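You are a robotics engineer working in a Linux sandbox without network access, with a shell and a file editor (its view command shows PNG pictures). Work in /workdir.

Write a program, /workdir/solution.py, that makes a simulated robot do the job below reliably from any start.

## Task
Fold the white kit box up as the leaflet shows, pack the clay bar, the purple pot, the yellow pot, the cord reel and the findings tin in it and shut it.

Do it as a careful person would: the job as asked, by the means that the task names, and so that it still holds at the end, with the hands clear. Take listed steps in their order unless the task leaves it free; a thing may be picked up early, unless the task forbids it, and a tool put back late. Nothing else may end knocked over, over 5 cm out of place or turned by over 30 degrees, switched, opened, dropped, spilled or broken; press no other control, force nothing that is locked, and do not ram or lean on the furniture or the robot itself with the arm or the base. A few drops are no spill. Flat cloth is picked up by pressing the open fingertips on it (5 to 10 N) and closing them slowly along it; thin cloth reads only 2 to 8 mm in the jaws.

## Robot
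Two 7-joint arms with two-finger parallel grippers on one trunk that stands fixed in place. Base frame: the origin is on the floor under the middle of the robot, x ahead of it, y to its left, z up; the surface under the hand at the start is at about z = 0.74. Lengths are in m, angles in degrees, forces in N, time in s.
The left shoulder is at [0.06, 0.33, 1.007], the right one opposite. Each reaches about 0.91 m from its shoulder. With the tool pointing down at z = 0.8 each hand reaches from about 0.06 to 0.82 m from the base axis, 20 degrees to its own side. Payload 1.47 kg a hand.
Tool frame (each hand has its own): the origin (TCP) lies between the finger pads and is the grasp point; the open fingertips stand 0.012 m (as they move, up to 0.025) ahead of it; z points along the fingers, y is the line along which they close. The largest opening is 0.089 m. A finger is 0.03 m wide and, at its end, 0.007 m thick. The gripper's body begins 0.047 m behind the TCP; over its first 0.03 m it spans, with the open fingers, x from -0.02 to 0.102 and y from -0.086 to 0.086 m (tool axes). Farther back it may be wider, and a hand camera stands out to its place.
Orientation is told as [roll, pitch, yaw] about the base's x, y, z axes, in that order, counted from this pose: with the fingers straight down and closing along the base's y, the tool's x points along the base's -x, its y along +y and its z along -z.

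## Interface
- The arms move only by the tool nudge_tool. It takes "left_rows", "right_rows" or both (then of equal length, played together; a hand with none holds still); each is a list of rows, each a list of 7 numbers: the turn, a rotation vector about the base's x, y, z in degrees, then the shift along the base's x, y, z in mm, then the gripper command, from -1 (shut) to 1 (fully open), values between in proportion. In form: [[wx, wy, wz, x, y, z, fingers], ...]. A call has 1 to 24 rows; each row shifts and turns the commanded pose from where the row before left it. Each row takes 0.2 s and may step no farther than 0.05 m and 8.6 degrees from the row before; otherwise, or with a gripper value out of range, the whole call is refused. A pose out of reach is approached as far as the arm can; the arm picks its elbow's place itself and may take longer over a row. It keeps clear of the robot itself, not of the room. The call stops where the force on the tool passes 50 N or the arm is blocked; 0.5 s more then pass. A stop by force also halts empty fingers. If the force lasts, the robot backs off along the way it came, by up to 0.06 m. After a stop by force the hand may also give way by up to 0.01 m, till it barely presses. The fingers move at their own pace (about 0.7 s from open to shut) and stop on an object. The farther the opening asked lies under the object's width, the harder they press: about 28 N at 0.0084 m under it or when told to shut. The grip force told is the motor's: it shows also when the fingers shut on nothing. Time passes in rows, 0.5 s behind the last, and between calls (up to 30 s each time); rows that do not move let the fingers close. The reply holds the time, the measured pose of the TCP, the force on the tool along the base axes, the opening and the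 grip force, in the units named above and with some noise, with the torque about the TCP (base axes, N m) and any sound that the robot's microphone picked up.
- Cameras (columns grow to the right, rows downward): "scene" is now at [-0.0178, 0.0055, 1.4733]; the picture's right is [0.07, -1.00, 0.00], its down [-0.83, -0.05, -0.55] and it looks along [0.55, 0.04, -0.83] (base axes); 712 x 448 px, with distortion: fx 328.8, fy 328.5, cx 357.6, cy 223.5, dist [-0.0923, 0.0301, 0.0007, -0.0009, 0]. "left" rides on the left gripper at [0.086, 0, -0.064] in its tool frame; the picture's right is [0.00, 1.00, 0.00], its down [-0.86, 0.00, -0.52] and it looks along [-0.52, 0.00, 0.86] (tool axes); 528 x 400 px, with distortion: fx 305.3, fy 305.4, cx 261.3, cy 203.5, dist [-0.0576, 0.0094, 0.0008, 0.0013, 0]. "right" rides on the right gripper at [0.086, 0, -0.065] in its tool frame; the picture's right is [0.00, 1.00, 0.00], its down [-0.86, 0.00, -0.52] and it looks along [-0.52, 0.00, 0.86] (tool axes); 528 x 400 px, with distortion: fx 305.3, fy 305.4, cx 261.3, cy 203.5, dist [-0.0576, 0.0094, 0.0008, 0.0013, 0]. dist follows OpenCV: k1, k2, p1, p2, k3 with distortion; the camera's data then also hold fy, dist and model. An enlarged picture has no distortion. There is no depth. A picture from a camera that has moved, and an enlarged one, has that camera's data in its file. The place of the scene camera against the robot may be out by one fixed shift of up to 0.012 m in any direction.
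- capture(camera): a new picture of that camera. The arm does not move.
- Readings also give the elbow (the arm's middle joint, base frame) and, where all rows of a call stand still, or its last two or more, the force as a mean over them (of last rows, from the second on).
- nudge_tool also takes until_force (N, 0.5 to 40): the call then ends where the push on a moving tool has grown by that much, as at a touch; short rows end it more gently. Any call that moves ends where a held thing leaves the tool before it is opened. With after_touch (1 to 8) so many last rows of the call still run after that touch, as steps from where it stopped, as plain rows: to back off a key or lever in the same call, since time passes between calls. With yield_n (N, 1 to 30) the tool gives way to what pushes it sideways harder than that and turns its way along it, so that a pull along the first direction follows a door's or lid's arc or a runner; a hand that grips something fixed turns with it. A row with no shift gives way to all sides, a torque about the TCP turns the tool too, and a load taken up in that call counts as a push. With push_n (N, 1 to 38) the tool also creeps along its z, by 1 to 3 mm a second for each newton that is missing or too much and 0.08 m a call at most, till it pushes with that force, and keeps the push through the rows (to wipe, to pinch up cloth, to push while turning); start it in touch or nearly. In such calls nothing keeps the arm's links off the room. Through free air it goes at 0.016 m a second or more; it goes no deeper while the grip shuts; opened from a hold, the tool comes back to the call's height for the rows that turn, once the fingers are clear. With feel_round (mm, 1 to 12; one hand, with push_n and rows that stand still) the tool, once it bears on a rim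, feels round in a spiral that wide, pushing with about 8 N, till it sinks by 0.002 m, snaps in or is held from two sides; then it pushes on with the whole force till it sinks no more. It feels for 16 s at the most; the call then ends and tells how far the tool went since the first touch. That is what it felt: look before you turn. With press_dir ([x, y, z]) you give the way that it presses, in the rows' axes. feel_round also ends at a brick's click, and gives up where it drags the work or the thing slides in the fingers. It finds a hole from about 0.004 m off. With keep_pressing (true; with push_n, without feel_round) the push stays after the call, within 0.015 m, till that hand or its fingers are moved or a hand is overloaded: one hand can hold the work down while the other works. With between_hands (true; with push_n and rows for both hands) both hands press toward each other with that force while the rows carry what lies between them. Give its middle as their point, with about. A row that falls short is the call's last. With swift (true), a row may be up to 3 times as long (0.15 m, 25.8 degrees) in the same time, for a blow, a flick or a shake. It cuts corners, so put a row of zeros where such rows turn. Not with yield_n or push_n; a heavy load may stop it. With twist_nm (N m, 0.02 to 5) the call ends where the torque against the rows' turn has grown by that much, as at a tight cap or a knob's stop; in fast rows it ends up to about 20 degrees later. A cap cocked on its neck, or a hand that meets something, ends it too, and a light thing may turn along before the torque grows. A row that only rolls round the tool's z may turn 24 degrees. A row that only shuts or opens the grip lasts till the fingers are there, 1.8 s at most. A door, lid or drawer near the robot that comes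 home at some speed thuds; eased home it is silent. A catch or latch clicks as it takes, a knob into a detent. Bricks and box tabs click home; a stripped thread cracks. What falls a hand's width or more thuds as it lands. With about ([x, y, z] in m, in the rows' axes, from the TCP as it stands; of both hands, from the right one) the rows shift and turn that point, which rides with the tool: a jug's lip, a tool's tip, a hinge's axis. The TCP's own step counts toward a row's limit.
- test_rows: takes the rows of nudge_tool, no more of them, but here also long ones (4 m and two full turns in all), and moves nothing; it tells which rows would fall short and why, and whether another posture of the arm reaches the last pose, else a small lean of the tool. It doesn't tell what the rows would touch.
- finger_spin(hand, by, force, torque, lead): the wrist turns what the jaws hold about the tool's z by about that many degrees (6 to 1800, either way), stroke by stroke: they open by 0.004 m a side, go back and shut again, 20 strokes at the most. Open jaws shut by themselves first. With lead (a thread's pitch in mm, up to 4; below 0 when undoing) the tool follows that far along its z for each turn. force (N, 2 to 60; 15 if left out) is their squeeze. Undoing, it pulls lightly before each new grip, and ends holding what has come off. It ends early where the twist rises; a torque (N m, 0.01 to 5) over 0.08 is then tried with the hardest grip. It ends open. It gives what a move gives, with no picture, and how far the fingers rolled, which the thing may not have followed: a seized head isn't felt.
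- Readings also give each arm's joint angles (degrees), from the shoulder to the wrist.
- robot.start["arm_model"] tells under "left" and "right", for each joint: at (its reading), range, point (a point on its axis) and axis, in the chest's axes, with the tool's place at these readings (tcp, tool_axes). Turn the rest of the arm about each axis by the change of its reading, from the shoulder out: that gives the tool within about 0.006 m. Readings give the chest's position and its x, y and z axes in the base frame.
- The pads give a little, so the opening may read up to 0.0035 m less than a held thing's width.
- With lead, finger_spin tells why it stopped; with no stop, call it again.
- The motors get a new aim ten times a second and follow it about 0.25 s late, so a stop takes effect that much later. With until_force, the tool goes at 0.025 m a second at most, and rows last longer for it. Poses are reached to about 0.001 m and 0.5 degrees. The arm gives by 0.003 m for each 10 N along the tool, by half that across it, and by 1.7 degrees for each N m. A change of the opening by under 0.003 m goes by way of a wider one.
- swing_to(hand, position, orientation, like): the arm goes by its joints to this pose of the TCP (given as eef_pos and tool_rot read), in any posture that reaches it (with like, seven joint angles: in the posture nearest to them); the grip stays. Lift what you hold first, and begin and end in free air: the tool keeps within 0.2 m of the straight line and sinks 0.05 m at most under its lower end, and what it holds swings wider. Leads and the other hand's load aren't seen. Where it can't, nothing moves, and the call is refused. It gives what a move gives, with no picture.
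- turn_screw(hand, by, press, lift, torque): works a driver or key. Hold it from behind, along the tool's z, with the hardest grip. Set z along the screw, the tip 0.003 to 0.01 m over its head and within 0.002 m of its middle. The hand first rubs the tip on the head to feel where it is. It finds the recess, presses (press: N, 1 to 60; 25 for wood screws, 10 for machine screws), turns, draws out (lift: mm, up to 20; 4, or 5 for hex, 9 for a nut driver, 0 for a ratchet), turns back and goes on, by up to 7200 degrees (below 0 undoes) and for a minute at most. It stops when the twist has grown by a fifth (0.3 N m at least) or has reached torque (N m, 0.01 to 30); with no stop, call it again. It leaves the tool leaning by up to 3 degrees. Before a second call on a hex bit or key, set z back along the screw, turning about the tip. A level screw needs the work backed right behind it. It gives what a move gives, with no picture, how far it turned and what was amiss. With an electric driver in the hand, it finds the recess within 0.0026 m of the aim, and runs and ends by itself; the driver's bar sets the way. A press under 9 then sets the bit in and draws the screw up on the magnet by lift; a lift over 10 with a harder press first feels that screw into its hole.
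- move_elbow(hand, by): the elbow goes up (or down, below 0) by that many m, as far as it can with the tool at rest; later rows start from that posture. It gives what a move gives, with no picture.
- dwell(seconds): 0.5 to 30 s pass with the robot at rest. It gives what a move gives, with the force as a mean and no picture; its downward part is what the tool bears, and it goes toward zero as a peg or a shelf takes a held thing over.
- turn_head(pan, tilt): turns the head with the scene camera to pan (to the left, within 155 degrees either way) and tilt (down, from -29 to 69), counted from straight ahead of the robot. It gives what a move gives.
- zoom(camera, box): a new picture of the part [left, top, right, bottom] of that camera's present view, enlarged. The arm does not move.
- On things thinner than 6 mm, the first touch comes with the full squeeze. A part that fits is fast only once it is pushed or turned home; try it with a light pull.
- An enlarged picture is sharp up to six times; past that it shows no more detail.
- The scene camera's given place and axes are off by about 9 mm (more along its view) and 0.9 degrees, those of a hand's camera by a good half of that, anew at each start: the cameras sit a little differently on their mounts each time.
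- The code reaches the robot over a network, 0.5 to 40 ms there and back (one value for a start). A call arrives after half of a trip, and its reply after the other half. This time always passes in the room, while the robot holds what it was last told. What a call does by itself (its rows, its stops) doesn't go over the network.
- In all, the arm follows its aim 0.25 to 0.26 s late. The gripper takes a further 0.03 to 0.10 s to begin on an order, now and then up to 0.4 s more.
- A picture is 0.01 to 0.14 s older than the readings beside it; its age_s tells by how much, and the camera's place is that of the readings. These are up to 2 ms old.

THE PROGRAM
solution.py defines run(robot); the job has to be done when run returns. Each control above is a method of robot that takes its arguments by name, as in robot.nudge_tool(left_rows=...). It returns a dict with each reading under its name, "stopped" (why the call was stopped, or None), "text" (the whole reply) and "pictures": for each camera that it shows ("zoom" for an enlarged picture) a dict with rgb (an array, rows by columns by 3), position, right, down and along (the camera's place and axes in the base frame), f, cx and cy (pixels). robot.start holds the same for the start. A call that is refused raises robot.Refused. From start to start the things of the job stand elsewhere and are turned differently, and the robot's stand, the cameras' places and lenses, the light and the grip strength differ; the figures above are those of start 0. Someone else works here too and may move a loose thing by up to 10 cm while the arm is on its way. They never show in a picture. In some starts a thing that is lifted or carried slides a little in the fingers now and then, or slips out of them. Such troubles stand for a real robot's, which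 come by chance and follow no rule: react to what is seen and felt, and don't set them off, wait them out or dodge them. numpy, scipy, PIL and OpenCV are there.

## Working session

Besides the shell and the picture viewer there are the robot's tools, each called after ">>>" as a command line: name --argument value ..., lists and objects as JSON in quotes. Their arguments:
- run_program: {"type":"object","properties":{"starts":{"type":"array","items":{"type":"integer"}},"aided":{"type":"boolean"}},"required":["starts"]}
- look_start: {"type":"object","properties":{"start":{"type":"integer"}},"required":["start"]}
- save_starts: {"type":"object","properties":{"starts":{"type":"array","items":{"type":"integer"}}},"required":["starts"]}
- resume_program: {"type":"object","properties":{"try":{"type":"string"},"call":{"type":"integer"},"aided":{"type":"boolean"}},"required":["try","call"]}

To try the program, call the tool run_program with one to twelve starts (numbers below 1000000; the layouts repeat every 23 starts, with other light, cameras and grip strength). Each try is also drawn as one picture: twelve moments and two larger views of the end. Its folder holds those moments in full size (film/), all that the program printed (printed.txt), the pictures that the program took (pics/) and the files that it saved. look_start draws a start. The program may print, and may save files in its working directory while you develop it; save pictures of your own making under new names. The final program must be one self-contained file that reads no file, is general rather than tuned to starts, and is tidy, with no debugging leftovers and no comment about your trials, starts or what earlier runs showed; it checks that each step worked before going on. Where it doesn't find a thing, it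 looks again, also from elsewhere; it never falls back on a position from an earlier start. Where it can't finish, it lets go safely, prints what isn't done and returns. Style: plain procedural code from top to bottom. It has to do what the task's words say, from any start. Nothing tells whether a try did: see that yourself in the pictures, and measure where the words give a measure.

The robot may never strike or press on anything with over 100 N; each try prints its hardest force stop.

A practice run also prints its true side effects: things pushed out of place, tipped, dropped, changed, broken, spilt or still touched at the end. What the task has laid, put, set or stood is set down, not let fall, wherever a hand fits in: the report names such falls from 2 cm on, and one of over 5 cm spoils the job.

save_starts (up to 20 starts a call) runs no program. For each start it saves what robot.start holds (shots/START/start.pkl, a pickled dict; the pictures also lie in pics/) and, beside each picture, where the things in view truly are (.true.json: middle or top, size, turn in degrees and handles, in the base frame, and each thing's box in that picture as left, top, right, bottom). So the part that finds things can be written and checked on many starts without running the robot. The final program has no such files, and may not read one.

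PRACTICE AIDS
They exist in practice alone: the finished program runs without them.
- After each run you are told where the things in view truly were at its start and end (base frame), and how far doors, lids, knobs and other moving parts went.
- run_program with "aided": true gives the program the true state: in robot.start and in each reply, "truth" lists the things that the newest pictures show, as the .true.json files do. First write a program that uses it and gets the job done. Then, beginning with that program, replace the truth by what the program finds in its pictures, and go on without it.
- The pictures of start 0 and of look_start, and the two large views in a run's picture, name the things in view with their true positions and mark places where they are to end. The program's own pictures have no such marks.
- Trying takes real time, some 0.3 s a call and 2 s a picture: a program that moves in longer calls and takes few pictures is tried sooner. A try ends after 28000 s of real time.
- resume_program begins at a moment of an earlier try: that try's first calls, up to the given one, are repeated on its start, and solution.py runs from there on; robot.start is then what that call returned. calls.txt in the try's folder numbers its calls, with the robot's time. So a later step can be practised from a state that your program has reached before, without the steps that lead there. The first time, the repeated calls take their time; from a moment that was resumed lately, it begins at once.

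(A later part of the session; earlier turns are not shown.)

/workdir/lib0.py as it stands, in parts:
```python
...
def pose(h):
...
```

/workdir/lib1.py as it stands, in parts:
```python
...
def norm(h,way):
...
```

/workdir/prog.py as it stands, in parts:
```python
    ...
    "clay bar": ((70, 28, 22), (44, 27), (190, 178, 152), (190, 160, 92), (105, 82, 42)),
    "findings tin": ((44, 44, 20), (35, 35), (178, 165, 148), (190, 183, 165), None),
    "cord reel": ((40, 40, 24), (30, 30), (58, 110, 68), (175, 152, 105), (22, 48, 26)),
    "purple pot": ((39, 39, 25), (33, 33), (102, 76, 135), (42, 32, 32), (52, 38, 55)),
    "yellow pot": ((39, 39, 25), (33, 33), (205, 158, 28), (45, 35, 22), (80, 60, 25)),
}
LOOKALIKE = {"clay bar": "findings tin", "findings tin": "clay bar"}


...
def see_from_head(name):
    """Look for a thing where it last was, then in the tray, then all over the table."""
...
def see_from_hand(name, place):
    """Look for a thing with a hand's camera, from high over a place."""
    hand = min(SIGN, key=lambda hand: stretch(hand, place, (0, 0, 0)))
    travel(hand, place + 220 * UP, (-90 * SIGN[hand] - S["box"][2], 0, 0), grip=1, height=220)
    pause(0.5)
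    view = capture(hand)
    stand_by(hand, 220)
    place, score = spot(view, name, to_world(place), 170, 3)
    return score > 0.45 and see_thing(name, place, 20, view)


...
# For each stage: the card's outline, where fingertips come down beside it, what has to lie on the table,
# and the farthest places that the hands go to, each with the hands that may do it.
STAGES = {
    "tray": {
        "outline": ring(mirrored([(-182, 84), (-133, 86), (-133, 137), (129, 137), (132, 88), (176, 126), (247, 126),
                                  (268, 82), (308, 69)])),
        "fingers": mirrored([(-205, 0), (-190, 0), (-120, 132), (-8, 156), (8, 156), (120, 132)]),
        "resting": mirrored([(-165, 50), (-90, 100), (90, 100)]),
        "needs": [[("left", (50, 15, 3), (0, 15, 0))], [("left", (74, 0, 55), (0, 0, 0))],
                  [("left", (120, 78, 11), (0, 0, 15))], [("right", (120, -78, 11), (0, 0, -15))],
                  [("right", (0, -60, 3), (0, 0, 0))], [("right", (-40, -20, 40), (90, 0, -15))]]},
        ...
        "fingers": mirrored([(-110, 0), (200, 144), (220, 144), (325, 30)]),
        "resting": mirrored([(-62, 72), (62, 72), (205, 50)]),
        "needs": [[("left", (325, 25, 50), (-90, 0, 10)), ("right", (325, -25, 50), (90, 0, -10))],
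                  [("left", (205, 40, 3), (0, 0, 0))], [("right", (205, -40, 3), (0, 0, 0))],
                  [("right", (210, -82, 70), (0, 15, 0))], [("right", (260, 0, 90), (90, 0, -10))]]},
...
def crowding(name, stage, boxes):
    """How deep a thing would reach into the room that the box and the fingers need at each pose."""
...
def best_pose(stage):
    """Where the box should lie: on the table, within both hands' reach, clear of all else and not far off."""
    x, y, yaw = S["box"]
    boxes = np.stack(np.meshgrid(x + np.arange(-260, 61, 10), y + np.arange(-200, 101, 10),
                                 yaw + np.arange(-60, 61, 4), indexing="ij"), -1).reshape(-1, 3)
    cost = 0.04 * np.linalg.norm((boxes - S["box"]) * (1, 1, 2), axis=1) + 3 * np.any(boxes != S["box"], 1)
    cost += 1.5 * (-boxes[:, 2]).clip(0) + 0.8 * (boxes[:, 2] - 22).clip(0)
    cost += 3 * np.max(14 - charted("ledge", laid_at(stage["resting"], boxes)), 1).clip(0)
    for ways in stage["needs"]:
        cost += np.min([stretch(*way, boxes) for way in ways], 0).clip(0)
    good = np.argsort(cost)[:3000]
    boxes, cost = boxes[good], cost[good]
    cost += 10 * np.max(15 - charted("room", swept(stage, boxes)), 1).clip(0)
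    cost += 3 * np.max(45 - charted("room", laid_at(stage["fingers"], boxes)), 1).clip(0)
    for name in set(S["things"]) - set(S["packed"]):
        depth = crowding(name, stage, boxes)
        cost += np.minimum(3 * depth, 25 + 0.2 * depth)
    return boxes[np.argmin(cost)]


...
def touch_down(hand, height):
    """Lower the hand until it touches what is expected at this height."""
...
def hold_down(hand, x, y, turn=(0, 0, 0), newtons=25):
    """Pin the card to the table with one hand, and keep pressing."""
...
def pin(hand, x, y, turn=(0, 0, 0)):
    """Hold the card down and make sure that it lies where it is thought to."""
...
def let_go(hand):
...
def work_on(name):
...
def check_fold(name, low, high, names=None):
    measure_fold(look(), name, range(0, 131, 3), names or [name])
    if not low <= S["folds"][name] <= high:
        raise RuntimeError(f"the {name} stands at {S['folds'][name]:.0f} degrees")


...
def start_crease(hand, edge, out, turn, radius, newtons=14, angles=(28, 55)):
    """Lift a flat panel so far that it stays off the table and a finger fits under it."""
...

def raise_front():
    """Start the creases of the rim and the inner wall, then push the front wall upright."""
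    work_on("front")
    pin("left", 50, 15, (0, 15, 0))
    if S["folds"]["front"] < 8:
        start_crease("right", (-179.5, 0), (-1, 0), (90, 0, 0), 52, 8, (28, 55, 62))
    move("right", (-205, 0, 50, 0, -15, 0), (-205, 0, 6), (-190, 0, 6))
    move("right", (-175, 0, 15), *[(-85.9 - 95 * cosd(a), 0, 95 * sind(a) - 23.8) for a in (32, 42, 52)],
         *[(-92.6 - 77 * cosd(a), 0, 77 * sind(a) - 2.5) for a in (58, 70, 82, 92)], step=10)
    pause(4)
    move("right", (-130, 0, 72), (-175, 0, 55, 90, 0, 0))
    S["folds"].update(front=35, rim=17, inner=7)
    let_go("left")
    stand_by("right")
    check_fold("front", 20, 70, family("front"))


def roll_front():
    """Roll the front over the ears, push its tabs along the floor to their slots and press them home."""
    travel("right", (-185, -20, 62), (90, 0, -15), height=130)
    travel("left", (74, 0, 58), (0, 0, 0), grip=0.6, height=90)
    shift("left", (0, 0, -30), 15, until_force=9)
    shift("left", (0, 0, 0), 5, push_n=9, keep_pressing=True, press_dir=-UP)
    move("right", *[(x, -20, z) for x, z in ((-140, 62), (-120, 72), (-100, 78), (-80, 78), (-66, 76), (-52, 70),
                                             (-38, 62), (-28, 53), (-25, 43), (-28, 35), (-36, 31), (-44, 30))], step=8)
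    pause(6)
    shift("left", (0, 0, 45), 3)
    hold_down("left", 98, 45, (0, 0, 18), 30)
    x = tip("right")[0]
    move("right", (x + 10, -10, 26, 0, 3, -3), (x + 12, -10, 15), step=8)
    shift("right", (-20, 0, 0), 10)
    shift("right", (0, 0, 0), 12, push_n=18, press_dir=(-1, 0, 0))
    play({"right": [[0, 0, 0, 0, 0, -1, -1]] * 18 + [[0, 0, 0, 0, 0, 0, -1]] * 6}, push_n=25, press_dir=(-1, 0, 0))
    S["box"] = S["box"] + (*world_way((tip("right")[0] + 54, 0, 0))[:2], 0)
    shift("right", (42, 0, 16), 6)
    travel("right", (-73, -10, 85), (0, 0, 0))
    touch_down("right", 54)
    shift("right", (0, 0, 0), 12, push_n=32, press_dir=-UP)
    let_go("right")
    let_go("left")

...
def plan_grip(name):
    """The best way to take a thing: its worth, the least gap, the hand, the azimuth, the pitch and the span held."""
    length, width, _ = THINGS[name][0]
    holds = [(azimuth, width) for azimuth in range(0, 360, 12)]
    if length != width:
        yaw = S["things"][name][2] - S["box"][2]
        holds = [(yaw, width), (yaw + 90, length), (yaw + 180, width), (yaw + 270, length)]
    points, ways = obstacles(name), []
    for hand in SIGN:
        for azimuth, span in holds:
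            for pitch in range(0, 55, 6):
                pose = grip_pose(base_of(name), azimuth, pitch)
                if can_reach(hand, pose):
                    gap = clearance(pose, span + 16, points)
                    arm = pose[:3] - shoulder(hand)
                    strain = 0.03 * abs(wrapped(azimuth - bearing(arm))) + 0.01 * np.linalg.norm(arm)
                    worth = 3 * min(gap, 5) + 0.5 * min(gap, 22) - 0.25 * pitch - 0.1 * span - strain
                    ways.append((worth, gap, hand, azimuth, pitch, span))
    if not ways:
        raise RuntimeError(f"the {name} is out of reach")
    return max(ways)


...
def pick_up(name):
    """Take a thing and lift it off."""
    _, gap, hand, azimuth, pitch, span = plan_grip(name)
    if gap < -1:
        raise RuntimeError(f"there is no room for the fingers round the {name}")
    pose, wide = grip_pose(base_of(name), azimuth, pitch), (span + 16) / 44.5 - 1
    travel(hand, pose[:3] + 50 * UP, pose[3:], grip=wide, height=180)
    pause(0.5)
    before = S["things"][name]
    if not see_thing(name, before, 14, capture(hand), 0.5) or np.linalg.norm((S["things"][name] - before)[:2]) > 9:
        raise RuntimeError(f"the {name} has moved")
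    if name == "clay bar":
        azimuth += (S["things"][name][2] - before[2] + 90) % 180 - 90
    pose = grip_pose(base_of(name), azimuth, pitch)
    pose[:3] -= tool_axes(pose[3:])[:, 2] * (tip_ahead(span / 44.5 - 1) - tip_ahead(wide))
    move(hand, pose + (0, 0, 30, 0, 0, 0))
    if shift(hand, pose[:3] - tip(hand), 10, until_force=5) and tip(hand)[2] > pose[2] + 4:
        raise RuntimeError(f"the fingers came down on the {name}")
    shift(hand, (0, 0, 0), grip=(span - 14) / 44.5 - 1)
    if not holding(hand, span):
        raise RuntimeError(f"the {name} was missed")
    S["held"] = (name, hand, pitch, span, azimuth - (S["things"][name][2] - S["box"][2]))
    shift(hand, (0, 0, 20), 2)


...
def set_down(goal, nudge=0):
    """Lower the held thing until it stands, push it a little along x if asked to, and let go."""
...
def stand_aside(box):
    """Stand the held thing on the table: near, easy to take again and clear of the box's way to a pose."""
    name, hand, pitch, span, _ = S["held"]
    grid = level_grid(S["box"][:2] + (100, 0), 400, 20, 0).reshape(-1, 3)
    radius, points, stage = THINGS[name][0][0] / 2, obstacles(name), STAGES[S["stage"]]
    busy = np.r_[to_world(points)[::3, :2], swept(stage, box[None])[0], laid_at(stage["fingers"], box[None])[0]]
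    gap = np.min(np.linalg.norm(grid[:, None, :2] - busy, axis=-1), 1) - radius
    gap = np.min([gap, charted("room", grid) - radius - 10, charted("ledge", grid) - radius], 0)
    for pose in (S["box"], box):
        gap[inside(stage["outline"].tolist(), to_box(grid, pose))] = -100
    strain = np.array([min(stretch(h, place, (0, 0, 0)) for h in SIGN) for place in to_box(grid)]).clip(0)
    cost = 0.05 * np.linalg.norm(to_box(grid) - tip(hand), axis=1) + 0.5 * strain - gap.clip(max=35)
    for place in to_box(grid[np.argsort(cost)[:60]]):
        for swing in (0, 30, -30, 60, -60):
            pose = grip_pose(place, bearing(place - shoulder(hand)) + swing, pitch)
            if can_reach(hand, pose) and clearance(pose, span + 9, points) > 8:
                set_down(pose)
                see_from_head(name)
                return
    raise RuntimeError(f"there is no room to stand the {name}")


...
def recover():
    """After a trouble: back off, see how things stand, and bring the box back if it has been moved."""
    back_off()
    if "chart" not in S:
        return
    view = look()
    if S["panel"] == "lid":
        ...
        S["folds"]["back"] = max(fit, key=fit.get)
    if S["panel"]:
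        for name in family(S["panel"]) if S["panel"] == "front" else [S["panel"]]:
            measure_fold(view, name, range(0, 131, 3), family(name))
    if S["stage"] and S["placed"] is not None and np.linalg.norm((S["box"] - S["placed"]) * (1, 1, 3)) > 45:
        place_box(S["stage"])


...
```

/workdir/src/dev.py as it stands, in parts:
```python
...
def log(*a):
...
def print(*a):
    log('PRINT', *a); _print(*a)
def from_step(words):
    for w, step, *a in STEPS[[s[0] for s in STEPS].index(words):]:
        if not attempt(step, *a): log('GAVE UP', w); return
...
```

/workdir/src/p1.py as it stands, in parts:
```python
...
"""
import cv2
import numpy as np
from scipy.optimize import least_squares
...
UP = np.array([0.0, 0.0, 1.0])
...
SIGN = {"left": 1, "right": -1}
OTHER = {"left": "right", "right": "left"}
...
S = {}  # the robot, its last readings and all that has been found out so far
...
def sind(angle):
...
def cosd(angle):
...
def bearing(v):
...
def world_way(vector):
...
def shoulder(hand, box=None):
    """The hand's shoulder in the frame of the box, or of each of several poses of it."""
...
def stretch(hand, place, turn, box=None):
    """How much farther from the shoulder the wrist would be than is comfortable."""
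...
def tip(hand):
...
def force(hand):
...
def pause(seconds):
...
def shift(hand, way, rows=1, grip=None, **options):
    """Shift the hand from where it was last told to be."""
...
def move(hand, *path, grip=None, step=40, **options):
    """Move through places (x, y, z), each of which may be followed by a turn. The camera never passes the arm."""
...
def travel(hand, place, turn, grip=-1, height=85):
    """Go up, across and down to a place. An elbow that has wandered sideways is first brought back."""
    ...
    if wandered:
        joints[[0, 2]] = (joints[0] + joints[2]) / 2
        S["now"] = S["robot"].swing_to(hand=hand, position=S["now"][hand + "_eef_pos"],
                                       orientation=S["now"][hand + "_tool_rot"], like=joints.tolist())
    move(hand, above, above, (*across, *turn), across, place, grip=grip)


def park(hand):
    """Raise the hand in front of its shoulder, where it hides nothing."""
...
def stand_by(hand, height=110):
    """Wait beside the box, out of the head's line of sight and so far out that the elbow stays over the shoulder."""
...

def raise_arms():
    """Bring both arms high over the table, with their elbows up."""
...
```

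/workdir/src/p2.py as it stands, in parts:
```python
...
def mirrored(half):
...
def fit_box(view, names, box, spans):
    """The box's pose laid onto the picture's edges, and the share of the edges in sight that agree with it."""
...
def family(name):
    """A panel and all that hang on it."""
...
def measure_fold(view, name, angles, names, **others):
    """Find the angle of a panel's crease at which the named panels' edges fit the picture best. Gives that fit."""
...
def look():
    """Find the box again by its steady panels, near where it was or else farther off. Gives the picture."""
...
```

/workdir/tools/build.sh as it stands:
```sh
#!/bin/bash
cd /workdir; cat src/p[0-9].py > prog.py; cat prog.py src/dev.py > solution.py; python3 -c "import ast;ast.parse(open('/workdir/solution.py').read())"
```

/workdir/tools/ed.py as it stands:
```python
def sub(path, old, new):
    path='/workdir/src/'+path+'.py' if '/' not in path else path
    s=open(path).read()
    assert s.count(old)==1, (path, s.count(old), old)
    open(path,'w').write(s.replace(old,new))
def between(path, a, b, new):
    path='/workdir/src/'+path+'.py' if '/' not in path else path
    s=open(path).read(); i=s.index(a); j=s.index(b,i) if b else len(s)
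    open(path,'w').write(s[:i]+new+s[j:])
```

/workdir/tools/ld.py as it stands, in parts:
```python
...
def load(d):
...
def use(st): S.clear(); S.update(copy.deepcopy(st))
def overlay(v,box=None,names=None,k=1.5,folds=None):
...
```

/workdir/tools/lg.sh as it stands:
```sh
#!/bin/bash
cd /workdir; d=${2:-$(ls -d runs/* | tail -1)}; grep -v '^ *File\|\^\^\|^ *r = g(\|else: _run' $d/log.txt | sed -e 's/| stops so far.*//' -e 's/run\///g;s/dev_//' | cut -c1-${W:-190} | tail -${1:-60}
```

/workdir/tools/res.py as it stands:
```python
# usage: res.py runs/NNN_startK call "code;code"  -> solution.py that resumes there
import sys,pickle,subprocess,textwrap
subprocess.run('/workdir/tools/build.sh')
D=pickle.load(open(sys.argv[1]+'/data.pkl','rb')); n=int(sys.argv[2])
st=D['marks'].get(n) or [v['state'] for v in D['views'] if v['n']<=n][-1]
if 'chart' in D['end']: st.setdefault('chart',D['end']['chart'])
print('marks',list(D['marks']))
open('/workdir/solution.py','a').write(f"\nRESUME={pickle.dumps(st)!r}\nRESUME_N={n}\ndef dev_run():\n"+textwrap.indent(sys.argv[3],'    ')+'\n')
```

View /workdir/runs/065_start22/film.png

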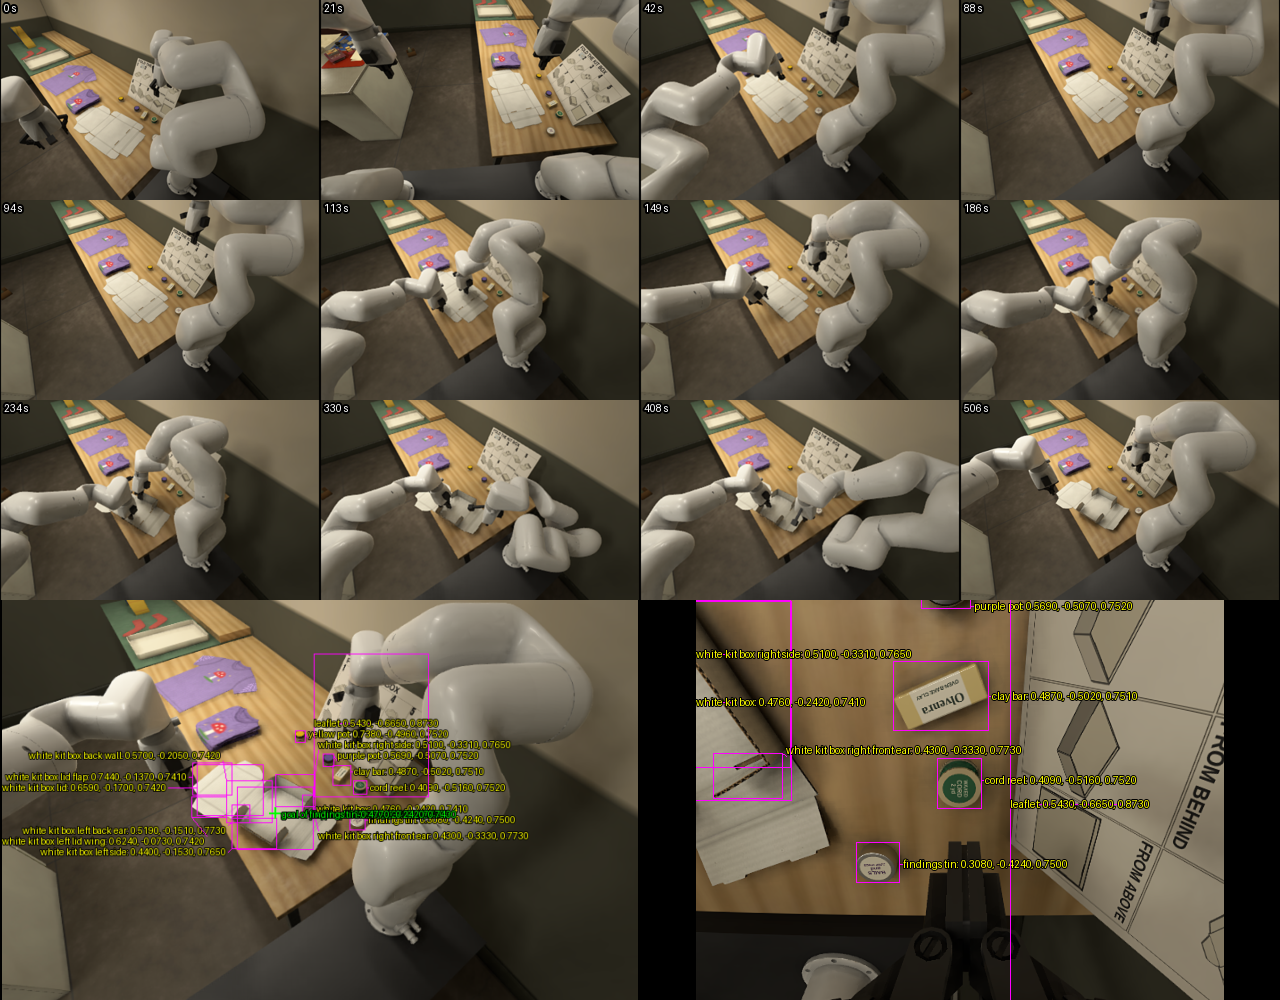

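```bash
cd /workdir && cp -r src /workdir/src_bak_065 && cat > /tmp/e1.py <<'EOF'
exec(open('/workdir/tools/ed.py').read())
between('p5','def raise_front():',None,'''def raise_front():
    """Start the creases of the rim and the inner wall, then push the front wall upright."""
    work_on("front")
    pin("left", 50, 15, (0, 15, 0))
    if not S["folds"]["rim"]:
        start_crease("right", (-179.5, 0), (-1, 0), (90, 0, 0), 52, 8, (28, 55, 62))
        S["folds"].update(rim=16, inner=7)
    else:
        travel("right", (-200, 0, 60), (0, 0, 0), height=110)
    move("right", (-205, 0, 50, 0, -15, 0), (-205, 0, 6), (-190, 0, 6))
    move("right", (-175, 0, 15), *[(-85.9 - 95 * cosd(a), 0, 95 * sind(a) - 23.8) for a in (32, 42, 52)],
         *[(-92.6 - 77 * cosd(a), 0, 77 * sind(a) - 2.5) for a in (58, 70, 82, 92)], step=10)
    pause(4)
    move("right", (-130, 0, 72), (-175, 0, 55, 90, 0, 0))
    S["folds"]["front"] = 41
    let_go("left")
    stand_by("right")
    check_fold("front", 20, 70, family("front"))


def roll_front():
    """While one hand holds the sides upright by their back ears, roll the front over the front ears."""
    path = [(-140, 62), (-118, 78), (-98, 89), (-80, 95), (-66, 95), (-54, 88), (-43, 74), (-33, 60), (-28, 47)]
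    if S["folds"]["inner"] > 40:
        path = [(-140, 40), (-115, 44), (-98, 50), (-84, 56), (-66, 60), (-48, 56), (-32, 48)]
    travel("right", (-185, -20, path[0][1]), (90, 0, -15), height=130)
    travel("left", (74, 0, 58), (0, 0, 0), grip=0.6, height=90)
    shift("left", (0, 0, -30), 15, until_force=9)
    shift("left", (0, 0, 0), 5, push_n=9, keep_pressing=True, press_dir=-UP)
    move("right", *[(x, -20, z) for x, z in (*path, (-32, 35), (-40, 26))], step=8)
    S["folds"].update(rim=45, inner=62)
    pause(6)
    shift("left", (0, 0, 45), 3)


def seat_front():
    """One hand pushes the inner wall's tabs along the floor to their slots, and the other presses them home."""
    hold_down("left", 98, 45, (0, 0, 18), 30)
    x = tip("right")[0]
    move("right", (x + 9, -16, 21, 0, 3, -10), (x + 2, -16, 14), step=8)
    shift("right", (-14, 0, -1), 7)
    shift("right", (0, 0, 0), 14, push_n=15, press_dir=(-1, 0, 0))
    shift("right", (0, 0, -8), 14, push_n=22, keep_pressing=True, press_dir=-UP)
    shift("left", (0, 20, 80), 4)
    S["box"] = S["box"] + (*world_way((tip("right")[0] + 53.5, 0, 0))[:2], 0)
    move("left", (40, 72, 85, 0, 0, 20), (-73, 68, 80), (-73, 68, 68))
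    touch_down("left", 54)
    shift("left", (0, 0, 0), 12, push_n=32, press_dir=-UP)
    let_go("left")
    shift("right", (25, 0, 12), 3)
    let_go("right")


def lock_front():
    if not S["clicks"]:
        roll_front()
        seat_front()
    if not S["clicks"]:
        raise RuntimeError("the front's tabs did not click home")
    S["folds"].update({"front": 90, "rim": 87, "inner": 93, "left side": 89, "right side": 89})
    S["steady"] |= {"left side", "right side", "rim", "left back ear", "right back ear"}
    S.update(panel=None, stage=None)
    look()
''')
sub('p9','''        for name in family(S["panel"]) if S["panel"] == "front" else [S["panel"]]:
            measure_fold(view, name, range(0, 131, 3), family(name))
''','''        measure_fold(view, S["panel"], range(0, 131, 3), family(S["panel"]))
''')
sub('p1','''        S["now"] = S["robot"].swing_to(hand=hand, position=S["now"][hand + "_eef_pos"],
                                       orientation=S["now"][hand + "_tool_rot"], like=joints.tolist())
''','''        with suppress(S["robot"].Refused):
            S["now"] = S["robot"].swing_to(hand=hand, position=S["now"][hand + "_eef_pos"],
                                           orientation=S["now"][hand + "_tool_rot"], like=joints.tolist())
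''')
sub('p1','import cv2\n','from contextlib import suppress\n\nimport cv2\n')
sub('p1','''def raise_arms():''','''def make_way(hand, place):
    """Park the other hand if it is near the line from this hand's shoulder to a place."""
    line = np.linspace(shoulder(hand), place[:3], 12)
    if np.linalg.norm((line - tip(OTHER[hand]))[:, :2], axis=1).min() < 230:
        park(OTHER[hand])


def raise_arms():''')
sub('p7','''    travel(hand, pose[:3] + 50 * UP, pose[3:], grip=wide, height=180)
''','''    make_way(hand, pose)
    travel(hand, pose[:3] + 50 * UP, pose[3:], grip=wide, height=180)
''')
sub('p7','''                set_down(pose)
                see_from_head(name)''','''                make_way(hand, pose)
                set_down(pose)
                see_from_head(name)''')
sub('p3','''    travel(hand, place + 220 * UP,''','''    make_way(hand, place)
    travel(hand, place + 220 * UP,''')
sub('p7','''                    worth = 3 * min''','''                    strain += 0.03 * max(-SIGN[hand] * pose[1], 0)
                    worth = 3 * min''')
sub('p3','''    "findings tin": ((44, 44, 20), (35, 35), (178, 165, 148), (190, 183, 165), None),
    "cord reel": ((40, 40, 24), (30, 30), (58, 110, 68), (175, 152, 105), (22, 48, 26)),
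    "purple pot": ((39, 39, 25), (33, 33), (102, 76, 135), (42, 32, 32), (52, 38, 55)),
    "yellow pot": ((39, 39, 25), (33, 33), (205, 158, 28), (45, 35, 22), (80, 60, 25)),
''','''    "purple pot": ((39, 39, 25), (33, 33), (102, 76, 135), (42, 32, 32), (52, 38, 55)),
    "yellow pot": ((39, 39, 25), (33, 33), (205, 158, 28), (45, 35, 22), (80, 60, 25)),
    "cord reel": ((40, 40, 24), (30, 30), (58, 110, 68), (175, 152, 105), (22, 48, 26)),
    "findings tin": ((44, 44, 20), (35, 35), (178, 165, 148), (190, 183, 165), None),
''')
sub('p4','''    cost += 1.5 * (-boxes[:, 2]).clip(0) + 0.8 * (boxes[:, 2] - 22).clip(0)
''','''    cost += 1.5 * (bearing(boxes.T).clip(max=0) - boxes[:, 2]).clip(0) + 0.8 * (boxes[:, 2] - 22).clip(0)
    cost += (240 - np.linalg.norm((shoulder("right", boxes) - stage["wrist"])[:, :2], axis=1)).clip(0)
''')
sub('p4','''# and the farthest places that the hands go to, each with the hands that may do it.''',
'''# the right wrist's place nearest to the robot, and the farthest places, each with the hands that may go there.''')
sub('p4','''        "resting": mirrored([(-165, 50), (-90, 100), (90, 100)]),
''','''        "resting": mirrored([(-165, 50), (-90, 100), (90, 100)]),
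        "wrist": (-275, 0, 0),
''')
sub('p4','''        "resting": mirrored([(-62, 72), (62, 72), (205, 50)]),
''','''        "resting": mirrored([(-62, 72), (62, 72), (205, 50)]),
        "wrist": (-73, 0, 0),
''')
EOF
python3 /tmp/e1.py && tools/build.sh && cat > /tmp/t.py <<'EOF'
exec(open('/workdir/tools/ld.py').read())
for d in ('065_start1','065_start11','065_start22'):
    D=load('runs/'+d)
    m=sorted(D['marks'])
    for n in m:
        st=D['marks'][n]
        if st['folds']['left side']>50:
            use(st); S['chart']=D['end']['chart']
            g=best_pose(STAGES['tray']); print(d,n,S['box'],'->',g,[round(min(stretch(*w,g) for w in ws)) for ws in STAGES['tray']['needs']],{k:float(crowding(k,STAGES['tray'],g[None])[0].round()) for k in S['things']})
            S['box']=g
            g=best_pose(STAGES['lid']); print('   lid ->',g,[round(min(stretch(*w,g) for w in ws)) for ws in STAGES['lid']['needs']],{k:float(crowding(k,STAGES['lid'],g[None])[0].round()) for k in S['things']})
            break
EOF
python3 /tmp/t.py; python3 tools/res.py runs/065_start1 169 "globals()['STOP_AT']='place_box'
S['folds']['front']=41
from_step('lock the front over the ears')"
```

```text
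065_start1 68 [453.8  23.6  -2.7] -> [453.8  23.6   1.3] [-110, -139, -167, -143, -209, -257] {'clay bar': 0.0, 'findings tin': 0.0, 'cord reel': 0.0, 'purple pot': 0.0, 'yellow pot': 0.0}
   lid -> [403.8  13.6   5.3] [-4, -99, -62, 0, -8] {'clay bar': 0.0, 'findings tin': 0.0, 'cord reel': 0.0, 'purple pot': 0.0, 'yellow pot': 0.0}
065_start11 82 [572.2 171.8  67.5] -> [502.2  91.8  15.5] [-113, -139, -179, -27, -116, -163] {'clay bar': 0.0, 'findings tin': 0.0, 'cord reel': 0.0, 'purple pot': 0.0, 'yellow pot': 0.0}
   lid -> [402.2  51.8  -0.5] [1, -103, -57, -4, -8] {'clay bar': 0.0, 'findings tin': 0.0, 'cord reel': 14.0, 'purple pot': 0.0, 'yellow pot': 16.0}
065_start22 68 [ 538.4 -291.4    9.8] -> [ 478.4 -231.4   45.8] [-25, -6, -155, -86, -236, -241] {'clay bar': 0.0, 'findings tin': 0.0, 'cord reel': 0.0, 'purple pot': 0.0, 'yellow pot': 0.0}
   lid -> [ 408.4 -231.4   21.8] [-5, -12, -131, -41, -68] {'clay bar': 0.0, 'findings tin': 0.0, 'cord reel': 0.0, 'purple pot': 0.0, 'yellow pot': 0.0}
marks [0, 5, 38, 49, 68, 83, 102, 126, 148, 169, 299]
```

>>> resume_program --try "065_start1" --call 169 --aided true

```text
start 1: the program ran to its end; ended at 587 s after 108 calls; force stops 1, the hardest at 50 N; side effects: none; picture: runs/066_start1/film.png
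truly, at the start (base frame, m): white kit box middle [0.452, 0.022, 0.741], turned -93.0 degrees; clay bar middle [0.616, -0.189, 0.751], turned 156.0 degrees; white kit box inside top [0.453, 0.022, 0.743], turned -93.0 degrees; purple pot middle [0.814, -0.069, 0.752], turned 102.0 degrees; yellow pot middle [0.819, -0.151, 0.752], turned -52.0 degrees; cord reel middle [0.519, -0.214, 0.752], turned 44.0 degrees; findings tin middle [0.431, -0.196, 0.75], turned 174.0 degrees; white kit box left side middle [0.457, 0.136, 0.741], turned to 0.0 degrees (shut 90.0, open 0.0); white kit box left front ear middle [0.355, 0.141, 0.741], turned to -0.0 degrees (shut 90.0, open 0.0); white kit box left back ear middle [0.558, 0.13, 0.741], turned to 0.0 degrees (shut 90.0, open 0.0); white kit box front wall middle [0.35, 0.027, 0.741], turned to -0.0 degrees (shut 90.0, open 0.0); white kit box back wall middle [0.553, 0.017, 0.741], turned to -0.0 degrees (shut 90.0, open 0.0); white kit box wall top middle [0.323, 0.029, 0.741], turned to -0.0 degrees (shut 90.0, open 0.0); white kit box inner wall middle [0.295, 0.03, 0.741], turned to 0.0 degrees (shut 90.0, open 0.0); white kit box right side middle [0.446, -0.091, 0.741], turned to 0.0 degrees (shut 90.0, open 0.0); leaflet middle [0.61, -0.359, 0.873], turned -180.0 degrees
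truly, at the end (base frame, m): white kit box middle [0.414, 0.403, 0.068], turned 68.0 degrees; clay bar middle [0.616, -0.189, 0.751], turned 156.0 degrees; white kit box inside top [0.415, 0.403, 0.067], turned 68.0 degrees; purple pot middle [0.836, -0.073, 0.752], turned 94.0 degrees; yellow pot middle [0.819, -0.151, 0.752], turned -52.0 degrees; cord reel middle [0.519, -0.214, 0.752], turned 44.0 degrees; findings tin middle [0.431, -0.196, 0.75], turned 174.0 degrees; leaflet middle [0.61, -0.359, 0.873], turned -180.0 degrees
truly, parts that move: white kit box left side turns from 90 (shut) to 0 (open) degrees: 0 at the start, 0 to 123.7 on the way, 71.3 at the end; white kit box left front ear turns from 90 (shut) to 0 (open) degrees: -0 at the start, -0 to 161.7 on the way, 86.5 at the end; white kit box left back ear turns from 90 (shut) to 0 (open) degrees: 0 at the start, 0 to 164.3 on the way, 88.1 at the end; white kit box front wall turns from 90 (shut) to 0 (open) degrees: -0 at the start, -0.1 to 90.5 on the way, 34.1 at the end; white kit box back wall turns from 90 (shut) to 0 (open) degrees: -0 at the start, -1.1 to 2.7 on the way, -1.1 at the end; white kit box wall top turns from 90 (shut) to 0 (open) degrees: -0 at the start, -0 to 71.2 on the way, 34.7 at the end; white kit box inner wall turns from 90 (shut) to 0 (open) degrees: 0 at the start, 0 to 68.5 on the way, 33.9 at the end; white kit box right side turns from 90 (shut) to 0 (open) degrees: 0 at the start, 0 to 127 on the way, 74.5 at the end
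Trouble in lock_front: stopped in row 3 (left hand): the held thing left the tool; the commanded pose is now the measured one
Trouble in lock_front: the fingers found nothing under them
Trouble in lock_front: stopped in row 4 (left hand): the force on the tool passed its limit at 50 N (the readings are from after the stop); the commanded pose is now the measured one
Trouble in lock_front: the fingers found nothing under them
Trouble in lock_front: the box was lost from sight
```

```bash
cd /workdir; tools/lg.sh 40
```

```text
245 [514] place_box/slide_box/shift: L[-2.6 113.7 83.1] f[-0.4 -0.1 -0.5] w40 
246 [515] stand_by/travel/move: L[-2.2 113.9 109.8] f[-0. -0.3 -0.8] w40 
247 [517] stand_by/travel/move: L[-11.3 213.7 168.8] f[-0.3 -1.1 -0.6] 
 fit_box 0.97 err[-0.9 0.5 0.2]
249 [518] lock_front/roll_front/travel: R[-47.8 -249.6 169.6] f[-1. -0.1 -0.1] 
250 [522] roll_front/travel/move: R[-184.8 -20.5 39.9] f[0.2 0.5 0.6] 
251 [526] roll_front/travel/move: L[74.2 -1.4 59.6] f[0.1 0.3 -0.7] w71 
252 [529] lock_front/roll_front/shift: L[75.7 -1.5 33.4] f[1.4 0.2 5.3] w73 RB84 LB86 RS90 LS90 
253 [531] lock_front/roll_front/shift: L[76.1 -1.6 31.1] f[-0.7 0.5 8.8] w74 LS92 
254 [536] lock_front/roll_front/move: R[-41.7 -19.3 53.1] f[-0.4 -1.2 0.5] FW64 RB88 RS75 LB89 LS73 off[61 6 4 0] 
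255 [538] lock_front/roll_front/move: R[-39.6 -19.4 26.1] f[1.1 0.1 1.3] FW36 off[96 12 6 0] 
256 [545] lock_front/roll_front/pause: R[-39.6 -19.4 26. ] f[-0.2 -1.4 1.7] 
257 [547] lock_front/roll_front/shift: L[72.6 -0.4 52.8] f[0.1 -0.6 -0.2] w71 
258 [548] hold_down/travel/move: L[73.1 1.1 84.5] f[0.5 0.6 -0.2] w71 
259 [550] hold_down/travel/move: L[97.1 42.4 15.7] f[0.5 -0.4 -0.5] 
260 [552] hold_down/touch_down/shift: L[98.3 43. 4.7] f[0.1 0.7 1.1] STOP touch
261 [554] seat_front/hold_down/shift: L[100.9 42.4 3.5] f[-12. 4.2 29. ] off[98 11 6 0] 
262 [559] lock_front/seat_front/move: (l[-10 4 28]) R[-41. -16.9 14.5] f[0.1 0.9 -0.2] FW42 off[95 12 6 0] 
263 [560] lock_front/seat_front/shift: (l[-10 4 28]) R[-54.2 -15. 13.8] f[0.1 0.2 -0.1] 
264 [564] lock_front/seat_front/shift: (l[-9 3 30]) R[-134. -15.7 13.5] f[0.4 -0.3 -0.1] 
265 [567] lock_front/seat_front/shift: (l[-7 3 28]) R[-133.9 -15.4 1.5] f[-9.6 -8.4 23.4] 
266 [569] lock_front/seat_front/shift: L[95.6 65.3 65. ] f[-0.4 0.2 0.4] (r[-10 -7 23]) 
267 [572] lock_front/seat_front/move: L[-71.4 68.1 66.6] f[0.2 0.3 1. ] (r[-9 -7 22]) WT35 IW34 FW34 off[89 82 42 0] 
268 [574] seat_front/touch_down/shift: L[-71.8 67.3 48.4] f[-0. -0.2 -0.7] (r[-11 -8 22]) 
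PRINT Trouble in lock_front: the fingers found nothing under them
269 [576] recover/back_off/shift: L[-71.7 66.9 150.6] f[-0.7 -0.2 0.2] (r[-10 -7 21]) 
270 [579] recover/back_off/shift: R[-52.7 -16.3 137.9] f[0.1 -0.1 -0.6] off[-35 325 152 170] | heard: thud
271 [580] back_off/stand_by/travel: L[-71.2 66.8 150. ] f[0.7 -0.6 -0.1] 
272 [583] stand_by/travel/move: L[-13.1 215.4 170.8] f[-0.5 -0. 0.3] 
273 [584] stand_by/travel/move: R[-53.4 -16.6 150.7] f[-0.3 0. -0.7] 
274 [585] back_off/stand_by/travel: R[-53.4 -16.4 149.7] f[-0.1 0.9 0.1] 
275 [587] stand_by/travel/move: R[13.5 -216.1 168.9] f[0.7 0.2 0.3] 
 fit_box 0.01 err[73.2 -317.3 -151.5]
 search_box 0.29 [615.8 103.5 -5.8]
 search_box 0.25 [627.8 105.5 -5.8]
 fit_box 0.15 err[209. -319.4 -158. ]
PRINT Trouble in lock_front: the box was lost from sight
GAVE UP lock the front over the ears
END real 374 elbow -324.6
FINAL LS71 RS74 LF86 RB86 LB88 RF88 IW34 WT35 FW34 BW-1 LID-0
```

```bash
cd /workdir && tools/lg.sh 200 | head -62
```

```text
>> lock_front at call 169
170 [340] roll_front/travel/move: R[-184.2 -17.7 63.6] f[0.7 0.1 -0.3] IW7 WT16 FW40 RF88 LF87 LS73 RS75 LB88 RB87 off[1 0 0 0] 
171 [342] roll_front/travel/move: L[74.4 0.5 58. ] f[0.2 0.2 0.3] w71 
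172 [346] lock_front/roll_front/shift: L[77.5 0.3 33.4] f[2.2 0.4 5. ] w73 RB84 LB85 RS90 LS90 
173 [348] lock_front/roll_front/shift: L[77.9 -0. 31.5] f[-1. 1.2 8.4] w74 
174 [353] lock_front/roll_front/move: (l[1 0 8]) R[-54.9 -20.7 89.5] f[-2.7 -0.3 0.5] IW12 BW3 WT28 FW90 RF90 off[1 0 0 3] 
175 [356] lock_front/roll_front/move: (l[0 0 10]) R[-35.6 -20.9 30.1] f[1.7 0.1 3.7] IW68 WT70 BW0 LF90 off[3 -1 1 0] 
176 [363] lock_front/roll_front/pause: L[77.4 -0.8 30.3] f[0.8 0.6 8.9] w74 R[-35.9 -20.8 29.6] f[2. -0.8 2.9] 
177 [364] lock_front/roll_front/shift: L[75.6 0.5 47.8] f[0.1 0.1 0.1] w71 IW65 FW85 off[0 -1 1 0] STOP stopped in row 3 (left hand): the held thing left the tool; the commanded pose is now 
PRINT Trouble in lock_front: stopped in row 3 (left hand): the held thing left the tool; the commanded pose is now the measured one
178 [366] recover/back_off/shift: L[73.3 1.9 146.9] f[-0. -0.3 -0.4] w71 
179 [369] recover/back_off/shift: R[-37.4 -21.5 147.2] f[-0.6 -0.5 -0.4] IW38 RF87 WT40 FW51 RS75 LF86 off[-7 -1 1 0] 
180 [372] stand_by/travel/move: L[-4.1 213.9 171.2] f[0.6 0.7 0.8] LS73 
181 [375] stand_by/travel/move: R[5.8 -214.6 170.9] f[0.5 -0.6 0.3] 
 fit_box 0.95 err[-0. -0.1 0.3]
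 measure_fold front 121 true None
183 [380] roll_front/travel/move: R[-184.6 -20.3 39.7] f[-0. -0.2 -0.3] off[0 0 0 0] 
184 [383] roll_front/travel/move: L[73.3 1.4 57.9] f[-0.1 0.3 -0.8] w71 
185 [387] lock_front/roll_front/shift: L[75.6 0. 31.6] f[0.8 -0.2 5.4] w73 LB83 RS92 LS92 
186 [388] lock_front/roll_front/shift: L[76.2 -0.3 31.2] f[0.5 0.5 8.5] w74 
187 [394] lock_front/roll_front/move: R[-42.3 -20.7 53.8] f[-0.5 0.2 1.2] WT42 FW48 RS75 RB87 LS73 LB88 off[67 4 4 0] 
188 [397] lock_front/roll_front/move: R[-39.6 -20.2 27.7] f[0.6 -1. 1.7] FW38 off[94 8 5 0] 
189 [403] lock_front/roll_front/pause: 
190 [404] lock_front/roll_front/shift: L[72. 0.6 55.5] f[0.7 0.8 0.6] w71 
191 [405] hold_down/travel/move: L[73.4 0.7 83.8] f[-0.2 0.7 -0.2] w71 
192 [407] hold_down/travel/move: L[99.2 44.8 16. ] f[-0. -0.3 0.1] 
193 [410] hold_down/touch_down/shift: L[98.1 44.6 4.6] f[0.1 -0. 0.7] LS70 STOP touch
194 [412] seat_front/hold_down/shift: L[99.9 43.5 3.4] f[-11.3 7. 32.2] off[96 7 5 0] 
195 [415] lock_front/seat_front/move: (l[-8 5 28]) R[-39.3 -15.2 14.9] f[-0.6 0.1 -0.6] WT40 FW46 off[95 7 5 0] 
196 [418] lock_front/seat_front/shift: (l[-11 5 30]) R[-53.7 -16.1 13.3] f[0.3 -0.2 -0.3] 
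197 [421] lock_front/seat_front/shift: (l[-9 5 29]) R[-133.9 -15.8 13.3] f[0.1 0.9 -0.5] 
198 [425] lock_front/seat_front/shift: (l[-8 3 29]) R[-133.6 -15.7 1.7] f[-9.3 -5.8 23.4] 
199 [426] lock_front/seat_front/shift: L[94.8 67.1 65.3] f[0.2 -0. -0.4] (r[-9 -7 22]) LS67 
200 [429] lock_front/seat_front/move: L[-69.8 67.9 67.7] f[0.1 1. -0.5] (r[-9 -7 23]) WT34 IW33 FW40 off[134 33 22 0] 
201 [432] seat_front/touch_down/shift: L[-72.1 67. 48.3] f[-0.8 0. -0.6] (r[-9 -6 23]) 
PRINT Trouble in lock_front: the fingers found nothing under them
202 [434] recover/back_off/shift: L[-71.7 67. 149.9] f[-1.2 0.2 0. ] (r[-9 -6 22]) 
203 [436] recover/back_off/shift: R[-53.8 -17. 140.6] f[-0.6 0.5 -1.2] 
204 [438] stand_by/travel/move: L[-1.7 214.2 170.1] f[-0.3 1.2 0.3] 
205 [439] stand_by/travel/move: R[-53.1 -16.3 150.1] f[0.5 -0.5 -0.1] 
206 [441] back_off/stand_by/travel: R[-52.8 -16.1 150.3] f[-0.6 -0.6 0.3] 
207 [444] stand_by/travel/move: R[94.4 -266.4 169.8] f[-0. -0.8 0.1] 
 fit_box 0.04 err[-131.1 -50. -18.7]
 search_box 0.68 [516.8 56.7 23.3]
 search_box 0.71 [516.8 56.7 23.3]
 fit_box 0.97 err[0.3 0.4 -0.2]
 measure_fold front 89 true 40.3
 spot findings tin 0.88
 spot findings tin 0.87
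 see_thing findings tin err[-0.6 0.4 0. ]
 spot purple pot 0.87
 spot purple pot 0.86
 see_thing purple pot err[-3.2 0.6 0. ]
 spot cord reel 0.90
 spot cord reel 0.87
 see_thing cord reel err[-0.2 -0.2 0. ]
 spot yellow pot 0.94
 spot yellow pot 0.91
 see_thing yellow pot err[-0.4 0.8 0. ]
 spot clay bar 0.86
 spot clay bar 0.83
 see_thing clay bar err[-1.2 0.4 0.8]
```

```bash
cd /workdir && cat > /tmp/t.py <<'EOF'
exec(open('/workdir/tools/ld.py').read())
ims=[]
for d,n in (('065_start1',169),('065_start11',184),('066_start1',182)):
    D=load('runs/'+d)
    v=[v for v in D['views'] if v['n']<=n][-1]
    use(v['state']); view=v['view']
    S['box']=fit_box(view,S['steady'],S['box'],(7,4,2))[0]
    S['folds'].update(rim=16,inner=7)
    if d[:3]=='066': S['folds'].update(rim=40,inner=38)
    print([(a,round(measure_fold(view,'front',[a],family('front')),3)) for a in range(20,70,4)])
    S['folds']['front']=41 if d[:3]=='065' else 51
    ims.append(overlay(view,names=family('front'),k=2)[400:896,300:1100])
cv2.imwrite('view/a.png',np.vstack(ims))
EOF
python3 /tmp/t.py
```

```text
[(20, np.float64(0.017)), (24, np.float64(0.018)), (28, np.float64(0.012)), (32, np.float64(0.015)), (36, np.float64(0.12)), (40, np.float64(0.176)), (44, np.float64(0.037)), (48, np.float64(0.047)), (52, np.float64(0.089)), (56, np.float64(0.018)), (60, np.float64(0.032)), (64, np.float64(0.072)), (68, np.float64(0.017))]
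[(20, np.float64(0.024)), (24, np.float64(0.02)), (28, np.float64(0.012)), (32, np.float64(0.017)), (36, np.float64(0.115)), (40, np.float64(0.189)), (44, np.float64(0.063)), (48, np.float64(0.09)), (52, np.float64(0.051)), (56, np.float64(0.021)), (60, np.float64(0.071)), (64, np.float64(0.071)), (68, np.float64(0.014))]
[(20, np.float64(0.053)), (24, np.float64(0.008)), (28, np.float64(0.011)), (32, np.float64(0.011)), (36, np.float64(0.011)), (40, np.float64(0.01)), (44, np.float64(0.009)), (48, np.float64(0.015)), (52, np.float64(0.031)), (56, np.float64(0.026)), (60, np.float64(0.028)), (64, np.float64(0.007)), (68, np.float64(0.007))]
```

View /workdir/view/a.png

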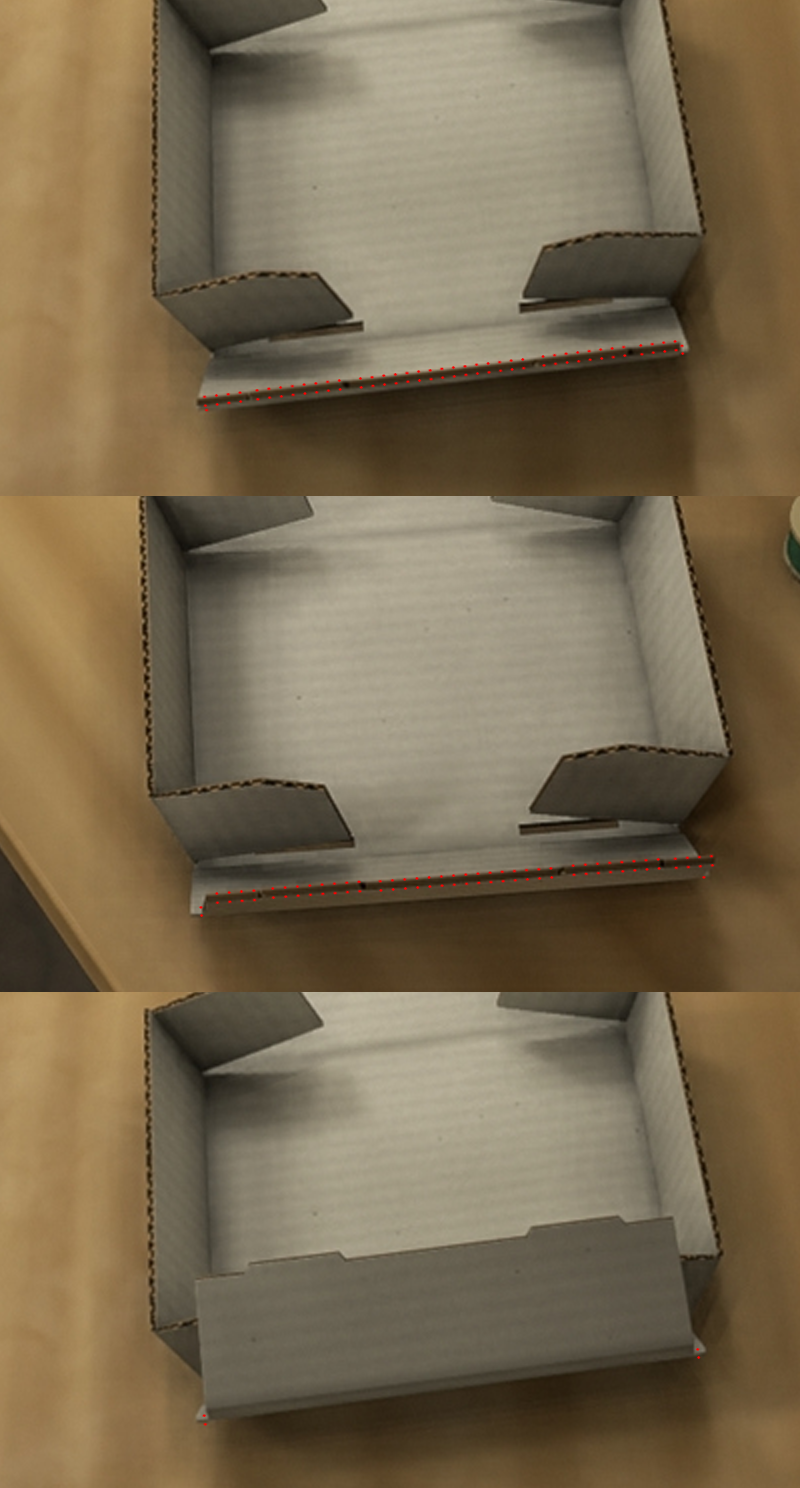

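```bash
cd /workdir && cat > /tmp/e1.py <<'EOF'
exec(open('/workdir/tools/ed.py').read())
sub('p5','measure_fold(look(), name, range(0, 131, 3), names or [name])','measure_fold(look(), name, np.arange(0, 131, 1.5), names or [name])')
sub('p5','''    shift("left", (0, 0, 0), 5, push_n=9, keep_pressing=True, press_dir=-UP)
''','''    shift("left", (0, 0, 0), 8, push_n=16, keep_pressing=True, press_dir=-UP)
''')
sub('p5','''    pause(6)
    shift("left", (0, 0, 45), 3)
''','''    pause(6)
    if force("left")[2] < 3:
        raise RuntimeError("the box slid from under the hand that held it")
    with suppress(RuntimeError):  # the ears may count as a held thing that leaves the fingers
        shift("left", (0, 0, 45), 3)
''')
sub('p5','''    shift("right", (0, 0, 0), 14, push_n=15, press_dir=(-1, 0, 0))
''','''    shift("right", (0, 0, 0), 14, push_n=15, press_dir=(-1, 0, 0))
    if abs(tip("right")[0] + 55) > 20:
        raise RuntimeError("the inner wall is not where it should be")
''')
sub('p9','''    if S["panel"]:
        measure_fold(view, S["panel"], range(0, 131, 3), family(S["panel"]))''','''    if S["panel"] not in (None, "front"):
        measure_fold(view, S["panel"], np.arange(0, 131, 1.5), family(S["panel"]))''')
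sub('dev','''def from_step(words):''','''def once(step, *a):
    try: step(*a)
    except RuntimeError as e: log('TROUBLE', e)
def from_step(words):''')
EOF
python3 /tmp/e1.py; python3 tools/res.py runs/065_start1 169 "S['folds']['front']=41
once(lock_front)"
```

```text
marks [0, 5, 38, 49, 68, 83, 102, 126, 148, 169, 299]
```

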